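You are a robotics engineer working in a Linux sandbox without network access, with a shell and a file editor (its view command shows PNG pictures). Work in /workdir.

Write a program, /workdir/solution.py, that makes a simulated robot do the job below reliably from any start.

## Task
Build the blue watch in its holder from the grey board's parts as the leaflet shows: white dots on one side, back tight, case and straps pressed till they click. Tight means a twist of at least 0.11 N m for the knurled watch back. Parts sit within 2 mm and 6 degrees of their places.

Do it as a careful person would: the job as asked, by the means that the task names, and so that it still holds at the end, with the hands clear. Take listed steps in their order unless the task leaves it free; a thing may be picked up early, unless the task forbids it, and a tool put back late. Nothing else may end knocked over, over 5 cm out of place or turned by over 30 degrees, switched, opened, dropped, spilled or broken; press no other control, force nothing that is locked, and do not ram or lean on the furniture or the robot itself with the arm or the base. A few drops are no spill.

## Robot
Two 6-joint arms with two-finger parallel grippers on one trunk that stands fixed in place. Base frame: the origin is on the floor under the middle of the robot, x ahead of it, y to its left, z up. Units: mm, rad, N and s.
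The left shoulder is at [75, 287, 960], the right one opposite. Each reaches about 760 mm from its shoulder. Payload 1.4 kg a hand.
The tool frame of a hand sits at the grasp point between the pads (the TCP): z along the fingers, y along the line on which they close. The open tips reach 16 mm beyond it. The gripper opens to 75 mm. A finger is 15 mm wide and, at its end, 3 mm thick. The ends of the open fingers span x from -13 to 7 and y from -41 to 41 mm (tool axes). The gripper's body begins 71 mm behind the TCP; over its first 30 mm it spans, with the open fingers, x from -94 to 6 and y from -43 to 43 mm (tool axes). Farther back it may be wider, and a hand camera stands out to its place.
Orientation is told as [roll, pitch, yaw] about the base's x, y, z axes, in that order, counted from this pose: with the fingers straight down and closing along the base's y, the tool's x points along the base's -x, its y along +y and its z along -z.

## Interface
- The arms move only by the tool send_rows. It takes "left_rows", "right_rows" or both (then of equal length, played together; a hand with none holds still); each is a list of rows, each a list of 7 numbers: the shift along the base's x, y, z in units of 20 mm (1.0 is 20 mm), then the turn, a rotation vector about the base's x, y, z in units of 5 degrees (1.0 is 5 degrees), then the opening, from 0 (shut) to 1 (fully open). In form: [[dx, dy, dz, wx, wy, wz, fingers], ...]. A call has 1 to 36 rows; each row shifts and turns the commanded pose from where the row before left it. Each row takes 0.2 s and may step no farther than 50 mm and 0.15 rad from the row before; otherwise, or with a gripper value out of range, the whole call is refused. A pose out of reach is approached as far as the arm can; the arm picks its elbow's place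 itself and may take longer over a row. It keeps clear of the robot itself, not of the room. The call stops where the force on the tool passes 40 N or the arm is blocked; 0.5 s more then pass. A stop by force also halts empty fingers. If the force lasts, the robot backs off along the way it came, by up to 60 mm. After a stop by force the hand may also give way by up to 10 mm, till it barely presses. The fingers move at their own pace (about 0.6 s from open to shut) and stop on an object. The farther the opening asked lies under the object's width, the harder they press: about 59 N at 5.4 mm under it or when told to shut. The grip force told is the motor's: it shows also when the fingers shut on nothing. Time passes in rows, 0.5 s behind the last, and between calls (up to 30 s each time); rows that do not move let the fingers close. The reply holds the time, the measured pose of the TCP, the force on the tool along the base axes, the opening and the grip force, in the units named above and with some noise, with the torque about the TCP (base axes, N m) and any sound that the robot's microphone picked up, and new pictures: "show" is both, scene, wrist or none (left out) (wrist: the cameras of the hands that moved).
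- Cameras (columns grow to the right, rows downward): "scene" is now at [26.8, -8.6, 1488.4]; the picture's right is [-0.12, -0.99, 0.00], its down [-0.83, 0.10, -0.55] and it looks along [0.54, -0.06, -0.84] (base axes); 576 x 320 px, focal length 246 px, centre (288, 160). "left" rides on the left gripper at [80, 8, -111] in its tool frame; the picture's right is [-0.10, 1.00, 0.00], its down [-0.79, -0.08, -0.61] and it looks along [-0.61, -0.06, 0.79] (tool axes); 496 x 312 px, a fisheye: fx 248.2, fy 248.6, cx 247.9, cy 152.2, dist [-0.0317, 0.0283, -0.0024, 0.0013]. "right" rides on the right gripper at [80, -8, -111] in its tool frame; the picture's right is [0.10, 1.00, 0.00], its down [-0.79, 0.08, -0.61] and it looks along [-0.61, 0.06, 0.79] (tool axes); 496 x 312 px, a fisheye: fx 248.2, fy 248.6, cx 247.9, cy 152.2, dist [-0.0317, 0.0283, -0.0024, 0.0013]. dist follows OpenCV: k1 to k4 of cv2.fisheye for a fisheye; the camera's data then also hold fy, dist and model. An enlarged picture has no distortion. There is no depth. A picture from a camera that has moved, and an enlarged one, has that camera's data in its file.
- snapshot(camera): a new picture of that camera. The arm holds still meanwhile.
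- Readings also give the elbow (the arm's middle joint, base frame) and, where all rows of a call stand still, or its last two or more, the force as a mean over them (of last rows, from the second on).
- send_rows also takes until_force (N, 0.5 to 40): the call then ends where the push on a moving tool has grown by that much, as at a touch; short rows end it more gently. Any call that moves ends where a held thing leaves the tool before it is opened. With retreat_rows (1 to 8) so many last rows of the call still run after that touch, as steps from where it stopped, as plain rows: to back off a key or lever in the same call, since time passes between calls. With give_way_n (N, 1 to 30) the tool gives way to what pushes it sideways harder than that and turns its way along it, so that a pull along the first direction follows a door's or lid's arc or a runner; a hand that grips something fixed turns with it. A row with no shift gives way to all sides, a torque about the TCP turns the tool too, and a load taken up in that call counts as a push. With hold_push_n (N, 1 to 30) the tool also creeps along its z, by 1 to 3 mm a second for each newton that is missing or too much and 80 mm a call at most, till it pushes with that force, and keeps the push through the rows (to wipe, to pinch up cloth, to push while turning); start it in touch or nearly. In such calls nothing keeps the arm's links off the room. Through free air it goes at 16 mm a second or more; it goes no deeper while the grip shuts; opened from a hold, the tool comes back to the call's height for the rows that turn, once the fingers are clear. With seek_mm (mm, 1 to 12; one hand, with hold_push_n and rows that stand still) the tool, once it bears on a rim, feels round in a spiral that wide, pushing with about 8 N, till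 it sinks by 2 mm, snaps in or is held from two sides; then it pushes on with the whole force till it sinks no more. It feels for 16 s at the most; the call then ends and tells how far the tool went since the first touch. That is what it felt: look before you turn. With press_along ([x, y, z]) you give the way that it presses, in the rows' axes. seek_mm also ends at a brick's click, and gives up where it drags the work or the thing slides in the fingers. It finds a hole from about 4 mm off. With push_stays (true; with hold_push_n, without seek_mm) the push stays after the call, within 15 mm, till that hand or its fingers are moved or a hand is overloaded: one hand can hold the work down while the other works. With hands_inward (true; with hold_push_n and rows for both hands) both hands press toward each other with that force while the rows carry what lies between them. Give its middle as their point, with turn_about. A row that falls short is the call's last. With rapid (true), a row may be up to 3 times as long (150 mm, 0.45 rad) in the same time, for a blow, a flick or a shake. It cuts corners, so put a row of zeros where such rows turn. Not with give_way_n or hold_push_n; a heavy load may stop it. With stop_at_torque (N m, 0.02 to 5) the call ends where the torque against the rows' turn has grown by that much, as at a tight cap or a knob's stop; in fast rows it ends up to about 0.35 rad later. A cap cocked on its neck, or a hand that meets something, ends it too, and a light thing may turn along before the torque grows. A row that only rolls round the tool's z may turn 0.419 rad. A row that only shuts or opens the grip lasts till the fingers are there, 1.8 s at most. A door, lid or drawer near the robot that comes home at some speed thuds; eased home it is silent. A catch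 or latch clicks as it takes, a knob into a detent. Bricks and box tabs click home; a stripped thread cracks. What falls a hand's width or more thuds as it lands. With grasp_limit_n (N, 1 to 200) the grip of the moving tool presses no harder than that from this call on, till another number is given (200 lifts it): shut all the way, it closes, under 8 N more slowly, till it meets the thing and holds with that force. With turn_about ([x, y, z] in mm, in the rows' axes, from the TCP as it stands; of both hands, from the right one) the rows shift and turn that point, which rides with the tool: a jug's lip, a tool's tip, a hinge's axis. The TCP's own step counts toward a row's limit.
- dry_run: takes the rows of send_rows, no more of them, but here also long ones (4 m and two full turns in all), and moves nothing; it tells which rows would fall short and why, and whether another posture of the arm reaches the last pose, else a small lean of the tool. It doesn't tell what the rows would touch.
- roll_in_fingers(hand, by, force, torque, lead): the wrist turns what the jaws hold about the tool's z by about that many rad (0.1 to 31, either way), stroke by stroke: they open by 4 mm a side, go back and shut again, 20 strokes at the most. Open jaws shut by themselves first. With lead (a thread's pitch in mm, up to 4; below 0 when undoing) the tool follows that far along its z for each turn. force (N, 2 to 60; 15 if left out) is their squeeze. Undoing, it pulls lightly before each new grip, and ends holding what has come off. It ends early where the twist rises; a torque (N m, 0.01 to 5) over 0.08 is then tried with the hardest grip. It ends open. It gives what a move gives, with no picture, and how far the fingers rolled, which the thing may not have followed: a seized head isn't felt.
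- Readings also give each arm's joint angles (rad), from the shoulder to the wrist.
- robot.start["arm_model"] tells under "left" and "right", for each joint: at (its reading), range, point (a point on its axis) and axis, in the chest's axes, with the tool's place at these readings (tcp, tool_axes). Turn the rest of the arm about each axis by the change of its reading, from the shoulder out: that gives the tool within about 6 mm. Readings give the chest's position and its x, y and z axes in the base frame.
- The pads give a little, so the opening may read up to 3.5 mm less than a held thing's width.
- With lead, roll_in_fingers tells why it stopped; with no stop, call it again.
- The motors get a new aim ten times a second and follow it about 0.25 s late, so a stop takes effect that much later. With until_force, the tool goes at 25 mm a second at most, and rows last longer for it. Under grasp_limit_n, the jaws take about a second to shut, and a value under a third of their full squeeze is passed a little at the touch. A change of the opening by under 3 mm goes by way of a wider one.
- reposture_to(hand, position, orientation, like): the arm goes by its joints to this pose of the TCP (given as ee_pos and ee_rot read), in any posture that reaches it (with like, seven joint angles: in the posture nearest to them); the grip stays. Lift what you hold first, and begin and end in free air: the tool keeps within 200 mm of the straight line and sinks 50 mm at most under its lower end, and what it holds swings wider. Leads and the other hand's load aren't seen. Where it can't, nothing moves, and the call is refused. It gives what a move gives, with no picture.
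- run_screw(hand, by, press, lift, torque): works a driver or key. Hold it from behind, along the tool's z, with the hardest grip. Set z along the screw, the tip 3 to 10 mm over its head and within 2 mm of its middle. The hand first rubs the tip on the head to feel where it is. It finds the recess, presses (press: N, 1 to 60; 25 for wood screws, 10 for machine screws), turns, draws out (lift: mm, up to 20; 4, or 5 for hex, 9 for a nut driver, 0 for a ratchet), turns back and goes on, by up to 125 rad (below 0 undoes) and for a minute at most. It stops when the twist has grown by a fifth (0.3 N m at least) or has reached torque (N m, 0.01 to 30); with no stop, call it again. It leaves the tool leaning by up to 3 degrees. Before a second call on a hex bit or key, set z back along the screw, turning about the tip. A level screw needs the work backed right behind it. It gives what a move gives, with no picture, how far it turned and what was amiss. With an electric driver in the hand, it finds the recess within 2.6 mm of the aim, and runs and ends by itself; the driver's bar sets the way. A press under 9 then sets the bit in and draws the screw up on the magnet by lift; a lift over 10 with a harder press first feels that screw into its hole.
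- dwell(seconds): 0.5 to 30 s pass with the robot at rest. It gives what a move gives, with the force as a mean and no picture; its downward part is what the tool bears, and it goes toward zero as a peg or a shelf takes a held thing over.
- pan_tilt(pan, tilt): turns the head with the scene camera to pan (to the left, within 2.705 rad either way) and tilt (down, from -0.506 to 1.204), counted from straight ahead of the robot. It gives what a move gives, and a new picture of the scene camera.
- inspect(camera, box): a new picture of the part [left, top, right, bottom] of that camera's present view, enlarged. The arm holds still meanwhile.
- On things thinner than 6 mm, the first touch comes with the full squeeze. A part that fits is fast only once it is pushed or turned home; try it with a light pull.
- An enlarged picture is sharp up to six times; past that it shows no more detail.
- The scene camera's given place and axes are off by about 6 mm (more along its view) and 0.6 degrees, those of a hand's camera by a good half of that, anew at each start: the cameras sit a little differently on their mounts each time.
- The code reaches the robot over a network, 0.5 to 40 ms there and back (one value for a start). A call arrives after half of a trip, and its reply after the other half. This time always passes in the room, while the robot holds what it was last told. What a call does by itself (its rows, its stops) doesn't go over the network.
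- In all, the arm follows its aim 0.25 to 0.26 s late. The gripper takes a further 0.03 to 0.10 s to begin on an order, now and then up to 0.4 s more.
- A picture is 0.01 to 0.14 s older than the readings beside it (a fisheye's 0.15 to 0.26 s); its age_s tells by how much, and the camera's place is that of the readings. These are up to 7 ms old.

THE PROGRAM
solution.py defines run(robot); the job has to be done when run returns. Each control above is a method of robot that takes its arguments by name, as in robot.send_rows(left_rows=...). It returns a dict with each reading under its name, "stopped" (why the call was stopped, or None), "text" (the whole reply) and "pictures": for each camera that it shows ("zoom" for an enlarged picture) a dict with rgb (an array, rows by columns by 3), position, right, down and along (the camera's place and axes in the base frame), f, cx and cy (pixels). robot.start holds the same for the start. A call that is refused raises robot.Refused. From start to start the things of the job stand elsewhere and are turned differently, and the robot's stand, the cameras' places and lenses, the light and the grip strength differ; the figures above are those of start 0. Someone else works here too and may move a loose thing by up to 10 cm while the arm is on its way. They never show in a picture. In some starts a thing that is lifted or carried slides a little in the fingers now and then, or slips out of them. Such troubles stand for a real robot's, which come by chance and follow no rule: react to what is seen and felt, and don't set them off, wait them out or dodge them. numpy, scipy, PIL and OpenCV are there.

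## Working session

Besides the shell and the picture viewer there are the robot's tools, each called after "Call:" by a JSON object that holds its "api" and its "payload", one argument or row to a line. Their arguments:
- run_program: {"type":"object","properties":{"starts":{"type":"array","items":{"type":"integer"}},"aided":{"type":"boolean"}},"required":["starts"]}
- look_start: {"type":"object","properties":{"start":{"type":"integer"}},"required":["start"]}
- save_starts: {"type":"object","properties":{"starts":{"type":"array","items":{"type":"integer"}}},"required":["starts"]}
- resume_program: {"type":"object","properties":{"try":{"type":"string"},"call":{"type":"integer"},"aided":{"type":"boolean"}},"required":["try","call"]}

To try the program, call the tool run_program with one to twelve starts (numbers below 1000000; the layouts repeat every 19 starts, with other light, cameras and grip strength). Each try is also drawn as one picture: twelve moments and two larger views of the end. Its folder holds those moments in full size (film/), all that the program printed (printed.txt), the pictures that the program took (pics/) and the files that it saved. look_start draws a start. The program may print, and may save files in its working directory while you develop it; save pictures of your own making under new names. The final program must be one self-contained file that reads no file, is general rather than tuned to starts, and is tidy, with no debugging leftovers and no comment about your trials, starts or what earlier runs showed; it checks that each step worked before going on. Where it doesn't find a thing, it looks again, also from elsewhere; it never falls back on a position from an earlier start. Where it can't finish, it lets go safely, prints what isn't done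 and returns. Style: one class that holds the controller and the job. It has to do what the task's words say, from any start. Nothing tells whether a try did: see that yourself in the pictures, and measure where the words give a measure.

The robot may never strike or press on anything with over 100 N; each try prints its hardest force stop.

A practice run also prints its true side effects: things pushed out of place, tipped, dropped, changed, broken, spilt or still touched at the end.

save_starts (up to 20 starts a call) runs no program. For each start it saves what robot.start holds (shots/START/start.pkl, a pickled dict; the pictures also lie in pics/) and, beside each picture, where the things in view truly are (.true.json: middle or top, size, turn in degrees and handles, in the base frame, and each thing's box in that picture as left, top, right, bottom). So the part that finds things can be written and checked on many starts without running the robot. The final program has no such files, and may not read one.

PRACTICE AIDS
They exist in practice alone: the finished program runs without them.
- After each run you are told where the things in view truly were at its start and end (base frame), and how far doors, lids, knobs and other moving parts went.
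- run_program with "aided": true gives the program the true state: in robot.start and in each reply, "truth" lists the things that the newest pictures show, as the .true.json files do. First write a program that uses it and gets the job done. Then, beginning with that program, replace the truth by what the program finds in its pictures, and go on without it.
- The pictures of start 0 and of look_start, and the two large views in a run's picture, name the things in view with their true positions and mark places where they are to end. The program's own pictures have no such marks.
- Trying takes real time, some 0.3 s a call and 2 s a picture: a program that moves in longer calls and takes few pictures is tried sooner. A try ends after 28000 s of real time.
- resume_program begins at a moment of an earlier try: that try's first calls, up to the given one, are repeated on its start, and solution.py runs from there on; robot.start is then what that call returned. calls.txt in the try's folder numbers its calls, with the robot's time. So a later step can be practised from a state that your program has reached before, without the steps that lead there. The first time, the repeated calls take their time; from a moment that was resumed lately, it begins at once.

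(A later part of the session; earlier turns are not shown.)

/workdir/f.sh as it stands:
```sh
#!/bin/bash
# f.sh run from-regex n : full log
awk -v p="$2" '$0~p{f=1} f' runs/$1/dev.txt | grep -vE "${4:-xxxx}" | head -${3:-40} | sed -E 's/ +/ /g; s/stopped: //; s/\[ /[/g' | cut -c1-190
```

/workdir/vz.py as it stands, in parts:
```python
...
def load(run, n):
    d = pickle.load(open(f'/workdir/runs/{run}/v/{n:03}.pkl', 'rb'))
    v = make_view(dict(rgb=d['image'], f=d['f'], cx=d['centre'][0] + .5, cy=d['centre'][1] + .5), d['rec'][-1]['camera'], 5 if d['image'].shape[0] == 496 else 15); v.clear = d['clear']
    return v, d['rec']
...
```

```bash
cd /workdir && cat src/b_shapes.py
```

```text
# ------------------------------------------------------------------------------------ shapes

def box(x, y, z, edges='tbv', colour=None):
    """A block over three ranges. Its edges that show: t(op), b(ottom), v(ertical)."""
    low, high = np.sort(np.array([x, y, z], float), 1).T
    return SimpleNamespace(radius=None, low=low, high=high, edges=edges, colour=colour)


def tube(radius, z, bore=0.0, at=(0, 0), edges='tbi', colour=None):
    """An upright cylinder. Its circles that show: t(op), b(ottom), i and j (the bore's top and bottom)."""
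    at = np.array(at, float)
    return SimpleNamespace(radius=radius, bore=bore, at=at, low=np.r_[at - radius, z[0]],
                           high=np.r_[at + radius, z[1]], edges=edges, colour=colour)


def distance(solids, points):
    """How far points lie outside a group of solids; below zero inside."""
    nearest = np.full(points.shape[:-1], np.inf)
    for solid in solids:
        gaps = np.maximum(solid.low - points, points - solid.high)
        if solid.radius:
            gaps[..., 0] = norm(points[..., :2] - solid.at, axis=-1) - solid.radius
            gaps[..., 1] = solid.bore - solid.radius - gaps[..., 0] if solid.bore else -np.inf
        nearest = np.minimum(nearest, norm(np.maximum(gaps, 0), axis=-1) + np.minimum(gaps.max(-1), 0))
    return nearest


def shadowed(solids, eye, points, margin):
    """Which points the solids, grown by a margin, hide from the eye."""
    rays = eye - points + 1e-9
    hidden = np.zeros(len(points), bool)
    for solid in solids:
        if solid.high[2] - solid.low[2] < 0.3:
            continue
        a, b = (solid.low - margin - points) / rays, (solid.high + margin - points) / rays
        enter, leave = np.maximum(np.minimum(a, b).max(1), 0), np.minimum(np.maximum(a, b).min(1), 1)
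        hit = leave > enter
        if solid.radius:
            start, way = points[:, :2] - solid.at, rays[:, :2]
            closest = np.clip(-(start * way).sum(1) / (way * way).sum(1), enter, leave)
            r0, r1, r2 = (norm(start + t[:, None] * way, axis=1) for t in (closest, enter, leave))
            hit &= (r0 < solid.radius + margin) & (np.maximum(r1, r2) > solid.bore - margin)
        hidden |= hit
    return hidden


def along_lines(lines, step):
    """Points along pairs of ends, each followed by its direction."""
    rows = [np.zeros((0, 6))]
    for a, b in np.array(lines, float):
        count = max(1, int(norm(b - a) / step))
        share = (np.arange(count)[:, None] + 0.5) / count
        rows.append(np.c_[a + share * (b - a), np.tile((b - a) / norm(b - a), (count, 1))])
    return np.vstack(rows)


def edge_points(solid, step):
    (x0, y0, z0), (x1, y1, z1) = solid.low, solid.high
    if solid.radius:
        circles = dict(t=(solid.radius, z1), b=(solid.radius, z0), i=(solid.bore, z1), j=(solid.bore, z0))
        rows = [np.zeros((0, 6))]
        for r, z in (circles[edge] for edge in solid.edges if circles[edge][0]):
            a = np.linspace(0, 2 * np.pi, max(16, int(2 * np.pi * r / step)), endpoint=False)
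            rows.append(np.c_[solid.at + r * np.c_[np.cos(a), np.sin(a)], a * 0 + z, -np.sin(a), np.cos(a), a * 0])
        return np.vstack(rows)
    corners = [(x0, y0), (x1, y0), (x1, y1), (x0, y1)]
    lines = []
    for a, b in zip(corners, corners[1:] + corners[:1]):
        kinds = dict(t=(a + (z1,), b + (z1,)), b=(a + (z0,), b + (z0,)), v=(a + (z0,), a + (z1,)))
        lines += [kinds[edge] for edge in solid.edges]
    return along_lines(lines, step)


def thinned(rows, count):
    return rows[np.unique(np.linspace(0, len(rows) - 1, count).astype(int))] if len(rows) else rows


def shape(colour, solids, step=1.0, marks=(), contrast=0.5, turns=True):
    """A rigid thing with the points at which it shows edges and colours.

    Each of its paints is a weight, a colour and points. Its own colour counts for it on its top
    faces and, by the given contrast, against it on the ground around it. Marks tell its ends apart.
    """
    low, high = np.min([s.low for s in solids], 0), np.max([s.high for s in solids], 0)
    border = 0.1 * (high - low)[:2].min()
    spots = lattice(*(np.linspace(a - 2 * border, b + 2 * border, 67) for a, b in zip(low[:2], high[:2])), [0])
    gap, coloured = np.full(len(spots), np.inf), np.zeros(len(spots), bool)
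    for solid in sorted(solids, key=lambda s: s.high[2]):
        outside = distance([solid], np.c_[spots[:, :2], np.full(len(spots), solid.high[2])])
        coloured[outside <= 0], spots[outside <= 0, 2] = solid.colour is None, solid.high[2]
        gap = np.minimum(gap, outside)
    around = (gap > border) & (gap < 2 * border)
    paints = [(1.0, colour, thinned(spots[coloured], 61)), (-contrast, colour, thinned(spots[around], 41))]
    paints += [(weight, name, np.array([place], float)) for weight, name, place in marks]
    return SimpleNamespace(solids=solids, edges=np.vstack([edge_points(s, step) for s in solids]), paints=paints,
                           low=low, high=high, size=(high - low)[:2].max(), turns=turns)


def strap(length, extras, marks):
    """A strap's frame sits in its slot, and it runs along -y."""
    return shape('blue', [box((-9.95, 9.95), (-5.85, 6.05), (0, 4.4)), box((-9.34, 9.34), (-length, -6.6), (0, 3), 't'),
                          box((-5.22, 5.22), (-2.2, 2.2), (4.4, 4.41), 't', 'other')] + extras, marks=marks)


def knurled_back(z):
    return [tube(18, (z, z + 2.4), edges=''), tube(20.68, (z + 2.56, z + 6.09), edges='tb'),
            tube(19.52, (z + 6.09, z + 7), edges='t'), tube(12.95, (z + 7, z + 7.01), edges='t')]


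ENDS = (-1, 1)
CORNERS = [(x, y) for x in ENDS for y in ENDS]
HOLES = np.arange(7) * 7 - 85.95
CASE = [tube(20.17, (4.19, 11.86), 18.57), tube(19.4, (0, 4.19), 18.57, edges=''),
        tube(18.57, (0, 1.32), 13.09, edges='i'), tube(13.09, (0, 1.22), edges='', colour='other'),
        tube(2.01, (9.54, 9.56), at=(0, -22.62), edges='t', colour='other'),
        *(box((-9.92, 9.92), (19.3 * y, 25.39 * y), (5.23, 9.54)) for y in ENDS),
        *(box((-7.95, 7.95), (25.39 * y, 35.38 * y), (4.45, 5.97)) for y in ENDS),
        *(box((-4.6, 4.6), (30.56 * y, 33.58 * y), (5.97, 10.43), 't', 'other') for y in ENDS)]
SHAPES = {
    'holder': shape('pale', [
        box((-34.63, 34.63), (-124, 124), (-1.7, 10.3), 't'), tube(27.03, (10.3, 13.44), edges='t'),
        tube(4.94, (10.3, 10.4), 3.56, (-22.1, -60.25), 'ti', 'other'),
        *(tube(2.93, (13.44, 15.7), at=(17.21 * x, 17.21 * y), edges='b') for x, y in CORNERS),
        *(tube(1.75, (15.7, 17.03), at=(17.21 * x, 17.21 * y), edges='t') for x, y in CORNERS),
        *(tube(1.6, (13.44, 24.2), at=(11.9 * x, 22.7 * y), edges='') for x, y in CORNERS),
        *(box((-5.98, 5.98), (23.5 * y, 35.38 * y), (10.3, 19.17), 'tv') for y in ENDS),
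        *(box((-5.43, 5.43), (40 * y, 119.4 * y), (10.3, 21.2)) for y in ENDS)], 1.5,
        [(0.1, 'dark', (-22.1 + 3 * x, -60.25 + 3 * y, 10.3)) for x, y in CORNERS]),
    'board': shape('pale', [
        box((-95, 95), (-125, 125), (0, 6), 't'), box((-93, -84), (28, 123), (6, 6.1), 't'),
        tube(12.5, (6, 14), at=(55.7, 0), edges='tb', colour='other')], 2.5, [(0.3, 'black', (55.7, 0, 14))]),
    'leaflet': shape('pale', [box((0, 325), (-210, 210), (-1, 0), 't')], 8.0),
    'bezel': shape('orange', [tube(21.02, (0.2, 4.94), 19.67), tube(19.67, (0, 0.7), 15.43, edges='i'),
                              tube(15.43, (0, 0.6), edges='', colour='other')], turns=False),
    'case': shape('blue', CASE, marks=[(0.15, 'pale', (0, -22.62, 9.6)), (-0.15, 'pale', (0, 22.62, 9.6))]),
    'display': shape('pale', [
        tube(17.52, (2.3, 3.3), edges='t'), tube(16, (0, 2.3), edges=''),
        box((-5.46, 7.92), (-13.09, 7.42), (3.3, 7.89), 't'), box((-6.36, 8.58), (7.42, 13.71), (3.3, 7.89), 't', 'other'),
        tube(3.8, (3.3, 7.69), at=(-10.77, -0.95), edges='t', colour='other'),
        *(tube(0.9, (3.3, 3.32), at=pad, edges='t', colour='other') for pad in ((-13, 5.66), (-7.67, 7.32)))],
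        marks=[(0.1, 'amber', (x, 10.5, 7.9)) for x in (-3, 1, 5)], contrast=0.0),
    'ring': shape('yellow', [tube(17.54, (0, 4.25), 15.93, edges='tbij')], turns=False),
    'back': shape('pale', knurled_back(0), contrast=0.0, turns=False),
    'closed case': shape('blue', CASE + knurled_back(9.56)),
    'buckle strap': strap(61.53, [tube(1.95, (3, 3.02), at=(0, -10.07), edges='t', colour='other'),
                                  box((-11.02, 11.02), (-74.26, -61.53), (0, 3.05), 't', 'other')],
                          [(0.15, 'pale', (0, -10.07, 3)), (-0.3, 'blue', (0, -70, 3))]),
    'holed strap': strap(99.64, [tube(1.21, (3, 3.02), at=(0, y), edges='t', colour='other') for y in HOLES],
                         [(0.08, 'dark', (0, y, 3)) for y in HOLES] + [(0.2, 'dark', (0, 0, 4.4))]),
}

# One finger's outline as its camera sees it, and three sections through the finger, in tool axes
# with y counted from the pad.
FINGER_OUTLINE = np.array([(7, 15.8, -31.2), (6.8, 7.66, -11.3), (6.7, 2.97, 15.2), (6.5, 1.75, 16.6),
                           (6, 0, 16), (-4.8, 0, 15.85), (-26.8, 0, -11)])
FINGER_SECTIONS = np.array([[(x, y, z) for x in (back, 6.5) for y in (0, thickness)]
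                            for back, thickness, z in ((-4.8, 3, 16), (-27, 7.7, -11), (-76, 32, -71))])


def on_fingers(points, width):
    """Points of one finger, mirrored onto both at this opening."""
    points = points + (0, width / 2, 0)
    return np.stack([points * (1, -1, 1), points])
```

```bash
cd /workdir && ls runs | tail -8; ./f.sh 037_start4 'drop_in back' 90 'search|  fingers'
```

```text
033_start1
034_start1
035_start1
036_start2
037_start0
037_start12
037_start16
037_start4
drop_in back @call 440 t=687.5 real 678
 seen [-1.96 -1.82 16.34 0.9 1.04 -0.25] case [0.15 0.18 0.04] rpy[0. 0. 0.1]
 settle True in 2: miss [-0.32 -0.04 -0.44 -0.45 0.14 -0.01] F 0.4
 seen [0.44 0.43 5.7 0.64 -0.08 0.04] case [0.1 0.25 0.02] rpy[0. 0. -0.]
 settle True in 7: miss [0.05 -0.07 1.21 -0.45 -0.23 1.06] F -1.4
 seen [0.49 0.26 3.45 0.2 -0.02 -0.93] case [-0.34 0.34 0.03] rpy[-0. 0. -0.1]
 settle True in 3: miss [-0.24 0.15 0.75 -0.1 0.22 -0.96] F -0.2
 seen [0.16 0.05 3.67 0.1 -0.03 1. ] case [-0.12 0.1 0.04] rpy[0. 0. -0.1]
 release [413.59 210.04 810.49] rpy[0.1 -0. 0.8] F -0.2
 moved in release [-0.4 0.1 0.1 0. 0.1 0.2]
examine back 5 @call 462 t=712.1 real 714
 seen case [-0.05 0.15 -0.05] rpy[0. -0. -0.1]
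 seen case [-0.14 0.11 -0.01] rpy[0. 0. -0.1]
 RESULT True [0. -0. 1.1 -0.2 -0.3 -0. ] true (474, [410.0, 210.0, 811.0], 77.0, 0)
screw @call 474 t=728.5 real 732
 seen case [-0.15 0.05 -0.04] rpy[0. 0. -0.1]
 settle True in 10: miss [-0.2 0.29 0.43 -0.3 -0. -0.04] F 0.3
 call 493 roll_in_fingers t=778.5 None {'fingers rolled': '3.002', 'strokes': '3'} [0.9, 0.5, 0.2]
 seen case [0.15 0.53 -0.02] rpy[0. 0. -0.3]
 settle True in 1: miss [-0.37 0.16 -0.64 0.06 0. -0.28] F -1.3
 call 498 roll_in_fingers t=809.0 None {'fingers rolled': '3.002', 'strokes': '3'} [0.6, 0.1, 0.5]
 seen case [-0.04 -0.4 0.01] rpy[0. 0. 0.9]
 settle True in 6: miss [-0.35 -0.48 -0.36 0.39 0.32 -0.32] F 1.0
 call 508 roll_in_fingers t=844.2 None {'fingers rolled': '3.002', 'strokes': '3'} [1.1, 0.0, 0.1]
 seen case [-0.03 0.63 -0.05] rpy[0. 0. -0.3]
 settle True in 14: miss [-0.1 0.24 0.78 0.01 -0.22 -0.04] F -0.6
 call 526 roll_in_fingers t=887.7 None {'fingers rolled': '3.002', 'strokes': '3'} [0.5, -0.1, -0.4]
 seen case [-0. 0.46 -0. ] rpy[0. 0. -0.6]
 settle True in 8: miss [-0.47 0.16 0.43 0.27 0.13 0.18] F 0.0
 call 539 roll_in_fingers t=926.5 None {'fingers rolled': '3.002', 'strokes': '3'} [-0.4, 0.5, -0.3]
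 seen case [-0.24 0.41 0.01] rpy[-0. -0. -1.]
 settle True in 19: miss [-0.29 0.38 -0.71 0.2 -0.06 0.27] F 0.9
 call 562 roll_in_fingers t=1003.1 None {'fingers rolled': '3.002', 'strokes': '4'} [1.0, -0.5, 0.8]
 seen case [0.09 0.45 0. ] rpy[0. 0. -1.]
 settle True in 6: miss [-0.1 -0.06 -0.44 -0.49 -0.11 0.06] F 1.0
 call 571 roll_in_fingers t=1029.7 the grip shut on nothing {'heard': 'pop', 'fingers rolled': '0.0', 'strokes': '0'} [0.6, 0.4, 0.5]
 seen case [0.04 0.38 -0. ] rpy[0. 0. -0.9]
 settle True in 7: miss [0.11 0.35 0.1 -0.07 -0.06 -0.02] F 0.8
 call 582 roll_in_fingers t=1069.2 None {'fingers rolled': '3.002', 'strokes': '3'} [0.3, -1.2, 0.2]
 call 583 send_rows t=1070.3 None {'heard': 'snap'} [1.8, 0.2, -0.1]
 seen case [0.16 0.59 -0.02] rpy[0. 0. -0.6]
 settle True in 6: miss [-0.4 0.44 0.19 0.52 -0.02 -0.15] F 0.1
 call 593 roll_in_fingers t=1094.8 it has come off its thread and is still held {'heard': 'pop', 'fingers rolled': '2.443', 'strokes': '2'} [1.0, -1.1, 1.3]
 seen case [0.22 0.45 -0. ] rpy[0. 0. -0.1]
 settle True in 3: miss [-0.37 -0.4 0.29 0.3 0.49 -0.02] F 0.6
 call 601 roll_in_fingers t=1119.3 the grip shut on nothing {'fingers rolled': '0.0', 'strokes': '0'} [-0.9, -0.1, -1.5]
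 seen case [0.42 0.44 -0.03] rpy[0. 0. 0.3]
 settle True in 5: miss [-0.15 0.53 -0.7 0.51 -0.09 0.08] F 0.7
 call 610 roll_in_fingers t=1155.8 None {'fingers rolled': '3.002', 'strokes': '3'} [-0.7, -0.5, 0.5]
 seen case [0.1 0.42 0. ] rpy[0. -0. -0.1]
 settle True in 14: miss [0.46 -0.18 0.05 0.28 -0.29 0.08] F -0.1
 call 630 roll_in_fingers t=1200.9 None {'fingers rolled': '3.002', 'strokes': '3'} [0.0, 0.0, 0.7]
PRINT Looking again, since the back does not get tight.
survey @call 630 t=1200.9 real 1231
calibrate left @call 638 t=1211.8 real 1255
 errors [1.93 -2.81 6.16 -0.68 -4.56 -0.73] mount [80.86 8.4 -108.04]
calibrate right @call 644 t=1236.2 real 1275
 errors [0.98 -1.15 2.41 0.39 -1.23 -1.13] mount [78.47 -9.86 -114.04]
mount back @call 650 t=1251.7 real 1291
examine back 5 @call 650 t=1251.7 real 1291
 seen case [-0.1 0.63 -0. ] rpy[0. -0. -1.]
 seen case [-0.67 0.42 -0. ] rpy[0. -0. -1.8]
 RESULT False [3.8 -0.8 2.5 -0.5 -9.4 -0. ] true (663, [413.0, 210.0, 813.0], -91.0, 9)
 plan left 0.0
take left back @call 663 t=1270.7 real 1313
 plan left 0.0
 plan left 0.0
 settle True in 1: miss [-0.29 0.14 -0.36 -0.75 0.3 -0.11] F -0.1
 settle True in 2: miss [0.46 -0.38 -0.54 -0.83 -0.22 -0.14] F 1.3
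 held [0.1 0. 18.88] rpy[179.2 -0.4 90. ] w 40.1 56.8 tool [414.67 209.32 861.21] rpy[8.3 -3.9 -62.2] true (678, [413.0, 209.0, 846.0], -91.0, 9)
drop_in back @call 678 t=1294.5 real 1337
 seen [-1.39 0.3 16.67 -0.19 0.55 -0.05] case [-0.51 0.17 0.01] rpy[-0. -0. -1.7]
 settle True in 2: miss [-0.54 0.23 -0.27 0.27 0.15 0.04] F 0.1
 seen [0.41 -0.33 5.05 -0.32 0.23 -0.1 ] case [-0.41 0.34 -0. ] rpy[-0. -0. -1.6]
 settle True in 2: miss [0.21 0.08 0.14 0.16 -0.3 0.62] F 0.2
 seen [0.01 -0.04 4.46 0.03 0.34 -0.24] case [-0.59 0.35 -0.01] rpy[0. -0. -2.1]
 release [412.96 210.13 811.21] rpy[0. 0.3 -2.4] F 0.2
 moved in release [0.1 0.1 -0.5 -0.1 0. -0. ]
examine back 5 @call 690 t=1308.2 real 1359
 seen case [0.14 -0.1 0.06] rpy[-0. 0. -1.4]
 seen case [-0.03 0.3 0. ] rpy[-0. -0. -1.4]
 RESULT False [-1.7 0.1 3.8 -1.1 -3.3 0. ] true (703, [408.0, 210.0, 814.0], -121.0, 5)
 plan left 0.0
take left back @call 703 t=1325.9 real 1378
 plan left 0.0
 plan left 0.0
 settle True in 1: miss [-0.1 -0.3 -0.24 -0.16 -0.05 0.21] F 1.6
 settle True in 1: miss [-0.56 -0.32 -0.73 -0.22 -0.21 0.21] F 0.6
 held [0.47 0. 19.46] rpy[179.8 0.1 90. ] w 40.3 57.5 tool [412.89 211.54 861.04] rpy[4.4 -0.7 -91.5] true (717, [409.0, 210.0, 843.0], -121.0, 5)
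drop_in back @call 717 t=1346.4 real 1399
```

```bash
cd /workdir && ./f.sh 037_start16 'drop_in back' 60 'search|  fingers' ; grep -n "roll_in" runs/037_start4/calls.txt | head -8; ls runs/037_start4
```

```text
drop_in back @call 606 t=1025.7 real 1073
 seen [-1.18 0.65 16.04 0.32 -1.56 -0.24] case [-0.43 0.28 0.01] rpy[0. 0. 0.]
 settle True in 4: miss [0.09 0.63 1.1 -0.37 0.07 0.12] F 0.6
 seen [-1.56 -2.11 3.55 0.27 -0.16 -0.56] case [-0.35 0.3 -0.01] rpy[0. 0. 0.1]
 settle True in 4: miss [0.22 -0.08 0.83 -0.82 0.57 0.25] F -0.2
 seen [-0.1 0.56 3.58 0.82 -0.63 -0.27] case [-0.43 -0.28 0.04] rpy[0. 0. 0.1]
 settle True in 1: miss [-0.24 0.07 1.02 -0.71 0.75 0.16] F 0.1
 seen [0.47 0.35 3.78 0.9 -0.84 -0.17] case [-0.41 -0.28 0.01] rpy[0. 0. 0.1]
 settle True in 8: miss [0.28 -0.01 -0.17 -0.82 0.68 0.62] F -0.9
 seen [0.02 0.64 4.7 1.18 -0.57 -0.53] case [-0.39 -0.21 0. ] rpy[0. 0. 0.1]
 settle True in 11: miss [0.1 -0.2 -0.7 -1.08 0.5 0.64] F -0.3
 seen [-0.38 0.85 5.06 1.06 -0.42 -1.13] case [-0.12 -0.8 0.02] rpy[0. 0. 0.7]
 settle False in 12: miss [-0.39 -0.97 2.15 -0.57 0.26 2.22] F -1.1
 seen [0.24 0.61 2.26 0.33 -0.41 -2.69] case [-0.14 -0.83 0.03] rpy[-0. 0. 0.9]
 settle True in 3: miss [0.23 0.05 0.53 -0.56 0.63 0.12] F -0.8
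 seen [0.36 -0.03 4.68 0.39 -0.67 -0.4 ] case [-0.16 -0.27 -0.02] rpy[0. -0. 1.3]
 release [412.67 4.22 811.5 ] rpy[0.4 -0.7 0.9] F -0.8
 moved in release [0.3 0.4 0.1 -0. 0. 0.2]
examine back 5 @call 662 t=1086.4 real 1163
 seen case [-0.09 0.15 -0.08] rpy[0. -0. 0.2]
 seen case [-0.27 0.17 -0.06] rpy[0. 0. 0.2]
 RESULT True [0.1 0.1 1.2 -0. -0.2 -0. ] true (675, [410.0, 10.0, 811.0], 180.0, 0)
screw @call 675 t=1104.1 real 1181
 seen case [-0.2 0.11 -0.02] rpy[0. 0. 0.2]
 settle True in 7: miss [0.42 -0.03 0.28 -0.4 -0.35 -0.16] F -0.3
 call 691 roll_in_fingers t=1153.4 the twist at the wrist rose to the torque asked for {'fingers rolled': '1.449', 'strokes': '2'} [-0.5, 0.0, -0.3]
 seen case [-0.3 -0.44 0.09] rpy[-0. -0. -0.3]
 settle True in 3: miss [0.33 -0.08 -0.17 -0.24 0.2 0.02] F -0.7
 call 698 roll_in_fingers t=1228.0 None {'fingers rolled': '2.478', 'strokes': '4'} [-0.7, 0.8, 0.0]
 seen case [0.07 0.44 0.06] rpy[-0. -0. -1.]
 settle True in 4: miss [0.14 0.07 -0.38 0.47 -0.21 -0.11] F 0.2
 call 707 roll_in_fingers t=1299.1 None {'fingers rolled': '3.002', 'strokes': '3'} [-0.1, -0.3, 0.6]
 seen case [-0.12 0.55 0.06] rpy[-0. -0. -0.5]
 settle True in 9: miss [0.45 -0.05 0.73 -0.1 0.11 0.08] F -0.2
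 call 721 roll_in_fingers t=1333.0 the twist at the wrist rose to the torque asked for {'fingers rolled': '0.506', 'strokes': '2'} [-0.8, -0.3, -0.1]
 seen case [-0.03 0.13 0.07] rpy[-0. 0. 0.6]
 settle True in 6: miss [0.19 0.33 0.39 0.35 -0.15 0.03] F 0.4
 call 732 roll_in_fingers t=1359.9 the twist at the wrist rose to the torque asked for {'fingers rolled': '0.908', 'strokes': '2'} [0.0, 0.5, 0.0]
 TRUTH {'holder': (732, [410.0, 10.0, 793.0], -90.0, 0), 'bezel': (732, [410.0, 11.0, 798.0], 177.0, 0), 'case': (732, [410.0, 11.0, 803.0], -91.0, 0), 'display': (732, [409.0, 12.0, 802.0],
 TRUTH {'holder': (732, [410.0, 10.0, 793.0], -90.0, 0), 'bezel': (732, [410.0, 11.0, 798.0], 177.0, 0), 'case': (732, [410.0, 11.0, 803.0], -91.0, 0), 'display': (732, [409.0, 12.0, 802.0],
mount buckle strap @call 732 t=1359.9 real 1432
 plan left inf
 plan right 1.5
take right buckle strap @call 736 t=1372.9 real 1441
 plan right 1.5
 plan right 1.5
 settle True in 3: miss [0.08 0.67 1. -0.09 -0.54 -0.15] F 0.1
 settle True in 11: miss [0.59 0.37 -0.6 -0.12 -0.59 0.08] F 0.2
 held [34.5 0. 17.34] rpy[179.9 0.6 90. ] w 18.0 50.4 tool [447.01 -497.5 860.24] rpy[-0.6 -0. -94.2] true (760, [447.0, -486.0, 846.0], -94.0, 10)
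put_down @call 760 t=1405.2 real 1475
 release [351.74 -151.17 782.02] rpy[-0.3 0.3 29.9] F 1.5
 moved in release [1.9 1.4 0.4 0.4 -0.4 -0. ]
 plan left 1.5
take left buckle strap @call 776 t=1434.3 real 1500
 plan left 1.5
 plan left 1.6
 settle True in 7: miss [-0.81 0.18 0.61 -0.12 0.5 -0.18] F -0.1
 settle True in 3: miss [-0.83 0.03 -0.61 0.1 0.59 -0.15] F 1.8
 held [8.37 0. 16.39] rpy[-154.6 -0.5 89.9] w 19.0 50.1 tool [354.51 -153.65 861.09] rpy[-0. -25. -58.6] true (805, [366.0, -180.0, 844.0], -60.0, 1)
drop_in buckle strap @call 805 t=1477.6 real 1538
493:493 778.5 s roll_in_fingers
498:498 809.0 s roll_in_fingers
508:508 844.2 s roll_in_fingers
526:526 887.7 s roll_in_fingers
539:539 926.5 s roll_in_fingers
562:562 1003.1 s roll_in_fingers
571:571 1029.7 s roll_in_fingers
582:582 1069.2 s roll_in_fingers
calls.txt
dev.txt
film
film.png
joints.txt
pics
printed.txt
solution.py
v
```

```bash
cd /workdir && ./f.sh 037_start4 '^screw' 60 'settle|  seen' | cut -c1-170; ls runs/037_start4/pics | head -5; ls runs/037_start4/film
```

```text
screw @call 474 t=728.5 real 732
 [61] search holder n=1 r=8 score 2.20 [414.54 210.39 783.17] rpy[0.1 -0.3 -0. ] moved [0.99 0.5 1.1 ] 0.7s
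 call 493 roll_in_fingers t=778.5 None {'fingers rolled': '3.002', 'strokes': '3'} [0.9, 0.5, 0.2]
 [62] search holder n=1 r=8 score 2.13 [413.53 209.29 781.98] rpy[-0.1 0.1 -0.1] moved [-0.01 -0.6 -0.09] 0.4s
 call 498 roll_in_fingers t=809.0 None {'fingers rolled': '3.002', 'strokes': '3'} [0.6, 0.1, 0.5]
 [63] search holder n=1 r=8 score 2.22 [413.45 210.06 781.73] rpy[0. -0. -0.] moved [-0.1 0.16 -0.34] 0.5s
 call 508 roll_in_fingers t=844.2 None {'fingers rolled': '3.002', 'strokes': '3'} [1.1, 0.0, 0.1]
 [64] search holder n=1 r=8 score 2.22 [413.42 209.51 782.47] rpy[-0.1 -0.1 -0.2] moved [-0.12 -0.38 0.4 ] 0.7s
 call 526 roll_in_fingers t=887.7 None {'fingers rolled': '3.002', 'strokes': '3'} [0.5, -0.1, -0.4]
 [65] search holder n=1 r=8 score 2.13 [413.99 210.24 781.58] rpy[0. 0.1 -0. ] moved [0.44 0.34 -0.49] 0.6s
 call 539 roll_in_fingers t=926.5 None {'fingers rolled': '3.002', 'strokes': '3'} [-0.4, 0.5, -0.3]
 [66] search holder n=1 r=8 score 2.16 [413.23 209.65 782.31] rpy[-0. 0.2 -0.1] moved [-0.31 -0.24 0.24] 0.6s
 call 562 roll_in_fingers t=1003.1 None {'fingers rolled': '3.002', 'strokes': '4'} [1.0, -0.5, 0.8]
 [67] search holder n=1 r=8 score 2.13 [413.71 210.33 781.96] rpy[0. -0.1 0.1] moved [0.16 0.44 -0.12] 0.7s
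 call 571 roll_in_fingers t=1029.7 the grip shut on nothing {'heard': 'pop', 'fingers rolled': '0.0', 'strokes': '0'} [0.6, 0.4, 0.5]
 [68] search holder n=1 r=8 score 2.08 [413.77 210.31 782.31] rpy[0.1 -0.1 -0.1] moved [0.23 0.42 0.24] 0.6s
 call 582 roll_in_fingers t=1069.2 None {'fingers rolled': '3.002', 'strokes': '3'} [0.3, -1.2, 0.2]
 call 583 send_rows t=1070.3 None {'heard': 'snap'} [1.8, 0.2, -0.1]
 [69] search holder n=1 r=8 score 2.06 [412.94 209.14 781.78] rpy[-0.1 -0. -0.2] moved [-0.61 -0.75 -0.29] 0.5s
 call 593 roll_in_fingers t=1094.8 it has come off its thread and is still held {'heard': 'pop', 'fingers rolled': '2.443', 'strokes': '2'} [1.0, -1.1, 1.3]
 [70] search holder n=1 r=8 score 2.15 [413.59 209.75 781.86] rpy[-0. 0.2 -0.1] moved [0.04 -0.14 -0.21] 0.7s
 call 601 roll_in_fingers t=1119.3 the grip shut on nothing {'fingers rolled': '0.0', 'strokes': '0'} [-0.9, -0.1, -1.5]
 [71] search holder n=1 r=8 score 2.19 [413.65 210.01 782.21] rpy[-0.1 -0.2 -0.1] moved [0.11 0.12 0.13] 0.5s
 call 610 roll_in_fingers t=1155.8 None {'fingers rolled': '3.002', 'strokes': '3'} [-0.7, -0.5, 0.5]
 [72] search holder n=1 r=8 score 2.19 [413.76 210. 781.99] rpy[0. 0.2 -0. ] moved [0.21 0.11 -0.08] 0.5s
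 call 630 roll_in_fingers t=1200.9 None {'fingers rolled': '3.002', 'strokes': '3'} [0.0, 0.0, 0.7]
PRINT Looking again, since the back does not get tight.
survey @call 630 t=1200.9 real 1231
 [73] search holder n=60 r=(200, 400) score 1.82 [413.38 209.94 781.94] rpy[0.3 -0. -0.1] moved [-106.62 209.94 0.24] 4.4s
 [74] search holder n=1 r=6 score 2.02 [413.54 209.83 782.05] rpy[0.2 0.2 -0.1] moved [0.16 -0.11 0.11] 0.3s
 [74] search holder n=1 r=6 score 1.63 [413.55 209.72 782.03] rpy[-0.2 -0.2 179.9] moved [0.17 -0.21 0.09] 0.2s
 [73] search board n=60 r=(200, 400) score 1.96 [456.09 -136.35 779.89] rpy[0.2 0.1 9.3] moved [-63.91 -136.35 -0.11] 3.2s
 [75] search board n=1 r=6 score 1.97 [456.09 -136.22 779.76] rpy[0.2 0.1 9.3] moved [-0. 0.13 -0.13] 0.1s
 [75] search board n=1 r=6 score 1.55 [456.08 -136.22 779.77] rpy[-0.2 -0. -170.7] moved [-0.01 0.13 -0.12] 0.0s
 [73] search leaflet n=13 r=(100, 200) score 1.88 [519.16 319.47 781.81] rpy[-0.5 -55.3 9.1] moved [15.62 19.64 -0.24] 0.4s
calibrate left @call 638 t=1211.8 real 1255
 fingers [0.25 0.01 -0.39] 0.87
 [76] search holder n=25 r=40 score 2.15 [401.2 215.26 773.94] rpy[1.2 4.6 0.6] moved [-12.34 5.43 -8.11] 3.5s
 errors [1.93 -2.81 6.16 -0.68 -4.56 -0.73] mount [80.86 8.4 -108.04]
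calibrate right @call 644 t=1236.2 real 1275
 fingers [0.44 -0.05 -0.75] 0.89
 [77] search board n=25 r=40 score 2.14 [453.35 -137.79 776.45] rpy[-1. 1. 10.3] moved [-2.74 -1.57 -3.31] 0.9s
 errors [0.98 -1.15 2.41 0.39 -1.23 -1.13] mount [78.47 -9.86 -114.04]
 [78] search buckle strap n=1 r=8 score 1.76 [450.9 -177.71 793.72] rpy[0.1 0. 9.1] moved [0.2 -0.07 -0.04] 0.1s
 [78] search holed strap n=1 r=8 score 2.15 [391.66 -126.83 793.77] rpy[-0. 0. 9.3] moved [-0.02 -0.34 0.01] 0.1s
mount back @call 650 t=1251.7 real 1291
examine back 5 @call 650 t=1251.7 real 1291
 [79] search holder n=3 r=12 score 1.67 [412.32 210.85 788.23] rpy[0.6 -0.6 -0.2] moved [-1.22 1.02 6.18] 0.6s
 [80] search holder n=3 r=12 score 2.20 [416.03 212.38 780.94] rpy[-0.2 -0.9 -0.5] moved [2.49 2.55 -1.11] 1.0s
 [79, 80] search back n=2 r=1.5 score 1.40 [415.07 208.74 807.57] rpy[0.1 -1.3 -1.9] moved [2.19 -1.51 -0.29] 0.3s
 [79, 80] search back n=27 r=8 score 1.68 [416.7 209.41 809.22] rpy[-0.2 -9.4 -1.9] moved [3.82 -0.84 -2.54] 3.6s
 RESULT False [3.8 -0.8 2.5 -0.5 -9.4 -0. ] true (663, [413.0, 210.0, 813.0], -91.0, 9)
 plan left 0.0
take left back @call 663 t=1270.7 real 1313
 plan left 0.0
 [81] search back n=7 r=25 score 1.74 [417.62 210.6 808.17] rpy[0.5 -9.1 -1.9] moved [0.92 1.19 -1.05] 0.9s
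 plan left 0.0
 [82] search back n=3 r=8 score 1.70 [417.07 210.09 808.86] rpy[-0. -9.1 -1.9] moved [-0.55 -0.51 0.69] 0.5s
 held [0.1 0. 18.88] rpy[179.2 -0.4 90. ] w 40.1 56.8 tool [414.67 209.32 861.21] rpy[8.3 -3.9 -62.2] true (678, [413.0, 209.0, 846.0], -91.0, 9)
drop_in back @call 678 t=1294.5 real 1337
000_left.json
000_left.png
000_right.json
000_right.png
000_scene.json
00_0s.png
01_110s.png
02_230s.png
03_543s.png
04_945s.png
05_1277s.png
06_1861s.png
07_2300s.png
08_2788s.png
09_3357s.png
10_3692s.png
11_4311s.png
```

```bash
cd /workdir && cat mont.py | head -30; python3 - <<'E'
import pickle, numpy as np, cv2
ims=[]
for n in range(61,73):
    d=pickle.load(open(f'runs/037_start4/v/{n:03}.pkl','rb')); im=d['image']
    im=np.clip(255*(im/255.)**.7,0,255).astype('u1')
    c=im[110:370,110:390].copy(); c=cv2.resize(c,None,fx=1.4,fy=1.4,interpolation=cv2.INTER_CUBIC); cv2.putText(c,str(n),(5,20),0,.7,(255,0,0),2); ims.append(c)
m=np.vstack([np.hstack(ims[i:i+4]) for i in range(0,12,4)]); cv2.imwrite('/tmp/m.png',m[:,:,::-1])
E
```

```text
import sys, cv2, numpy as np
# usage: mont.py out cols scale files...
out, cols, sc = sys.argv[1], int(sys.argv[2]), float(sys.argv[3])
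ims = []
for f in sys.argv[4:]:
    im = cv2.imread(f)
    im = cv2.resize(im, None, fx=sc, fy=sc, interpolation=cv2.INTER_CUBIC if sc > 1 else cv2.INTER_AREA)
    cv2.putText(im, f.split('/')[-1][:-4], (3, 12), 0, 0.45, (0, 255, 255), 1)
    ims.append(im)
H = max(i.shape[0] for i in ims); W = max(i.shape[1] for i in ims)
ims = [cv2.copyMakeBorder(i, 0, H - i.shape[0], 0, W - i.shape[1], 0) for i in ims]
while len(ims) % cols: ims.append(ims[0] * 0)
cv2.imwrite(out, np.vstack([np.hstack(ims[i:i + cols]) for i in range(0, len(ims), cols)]))
```

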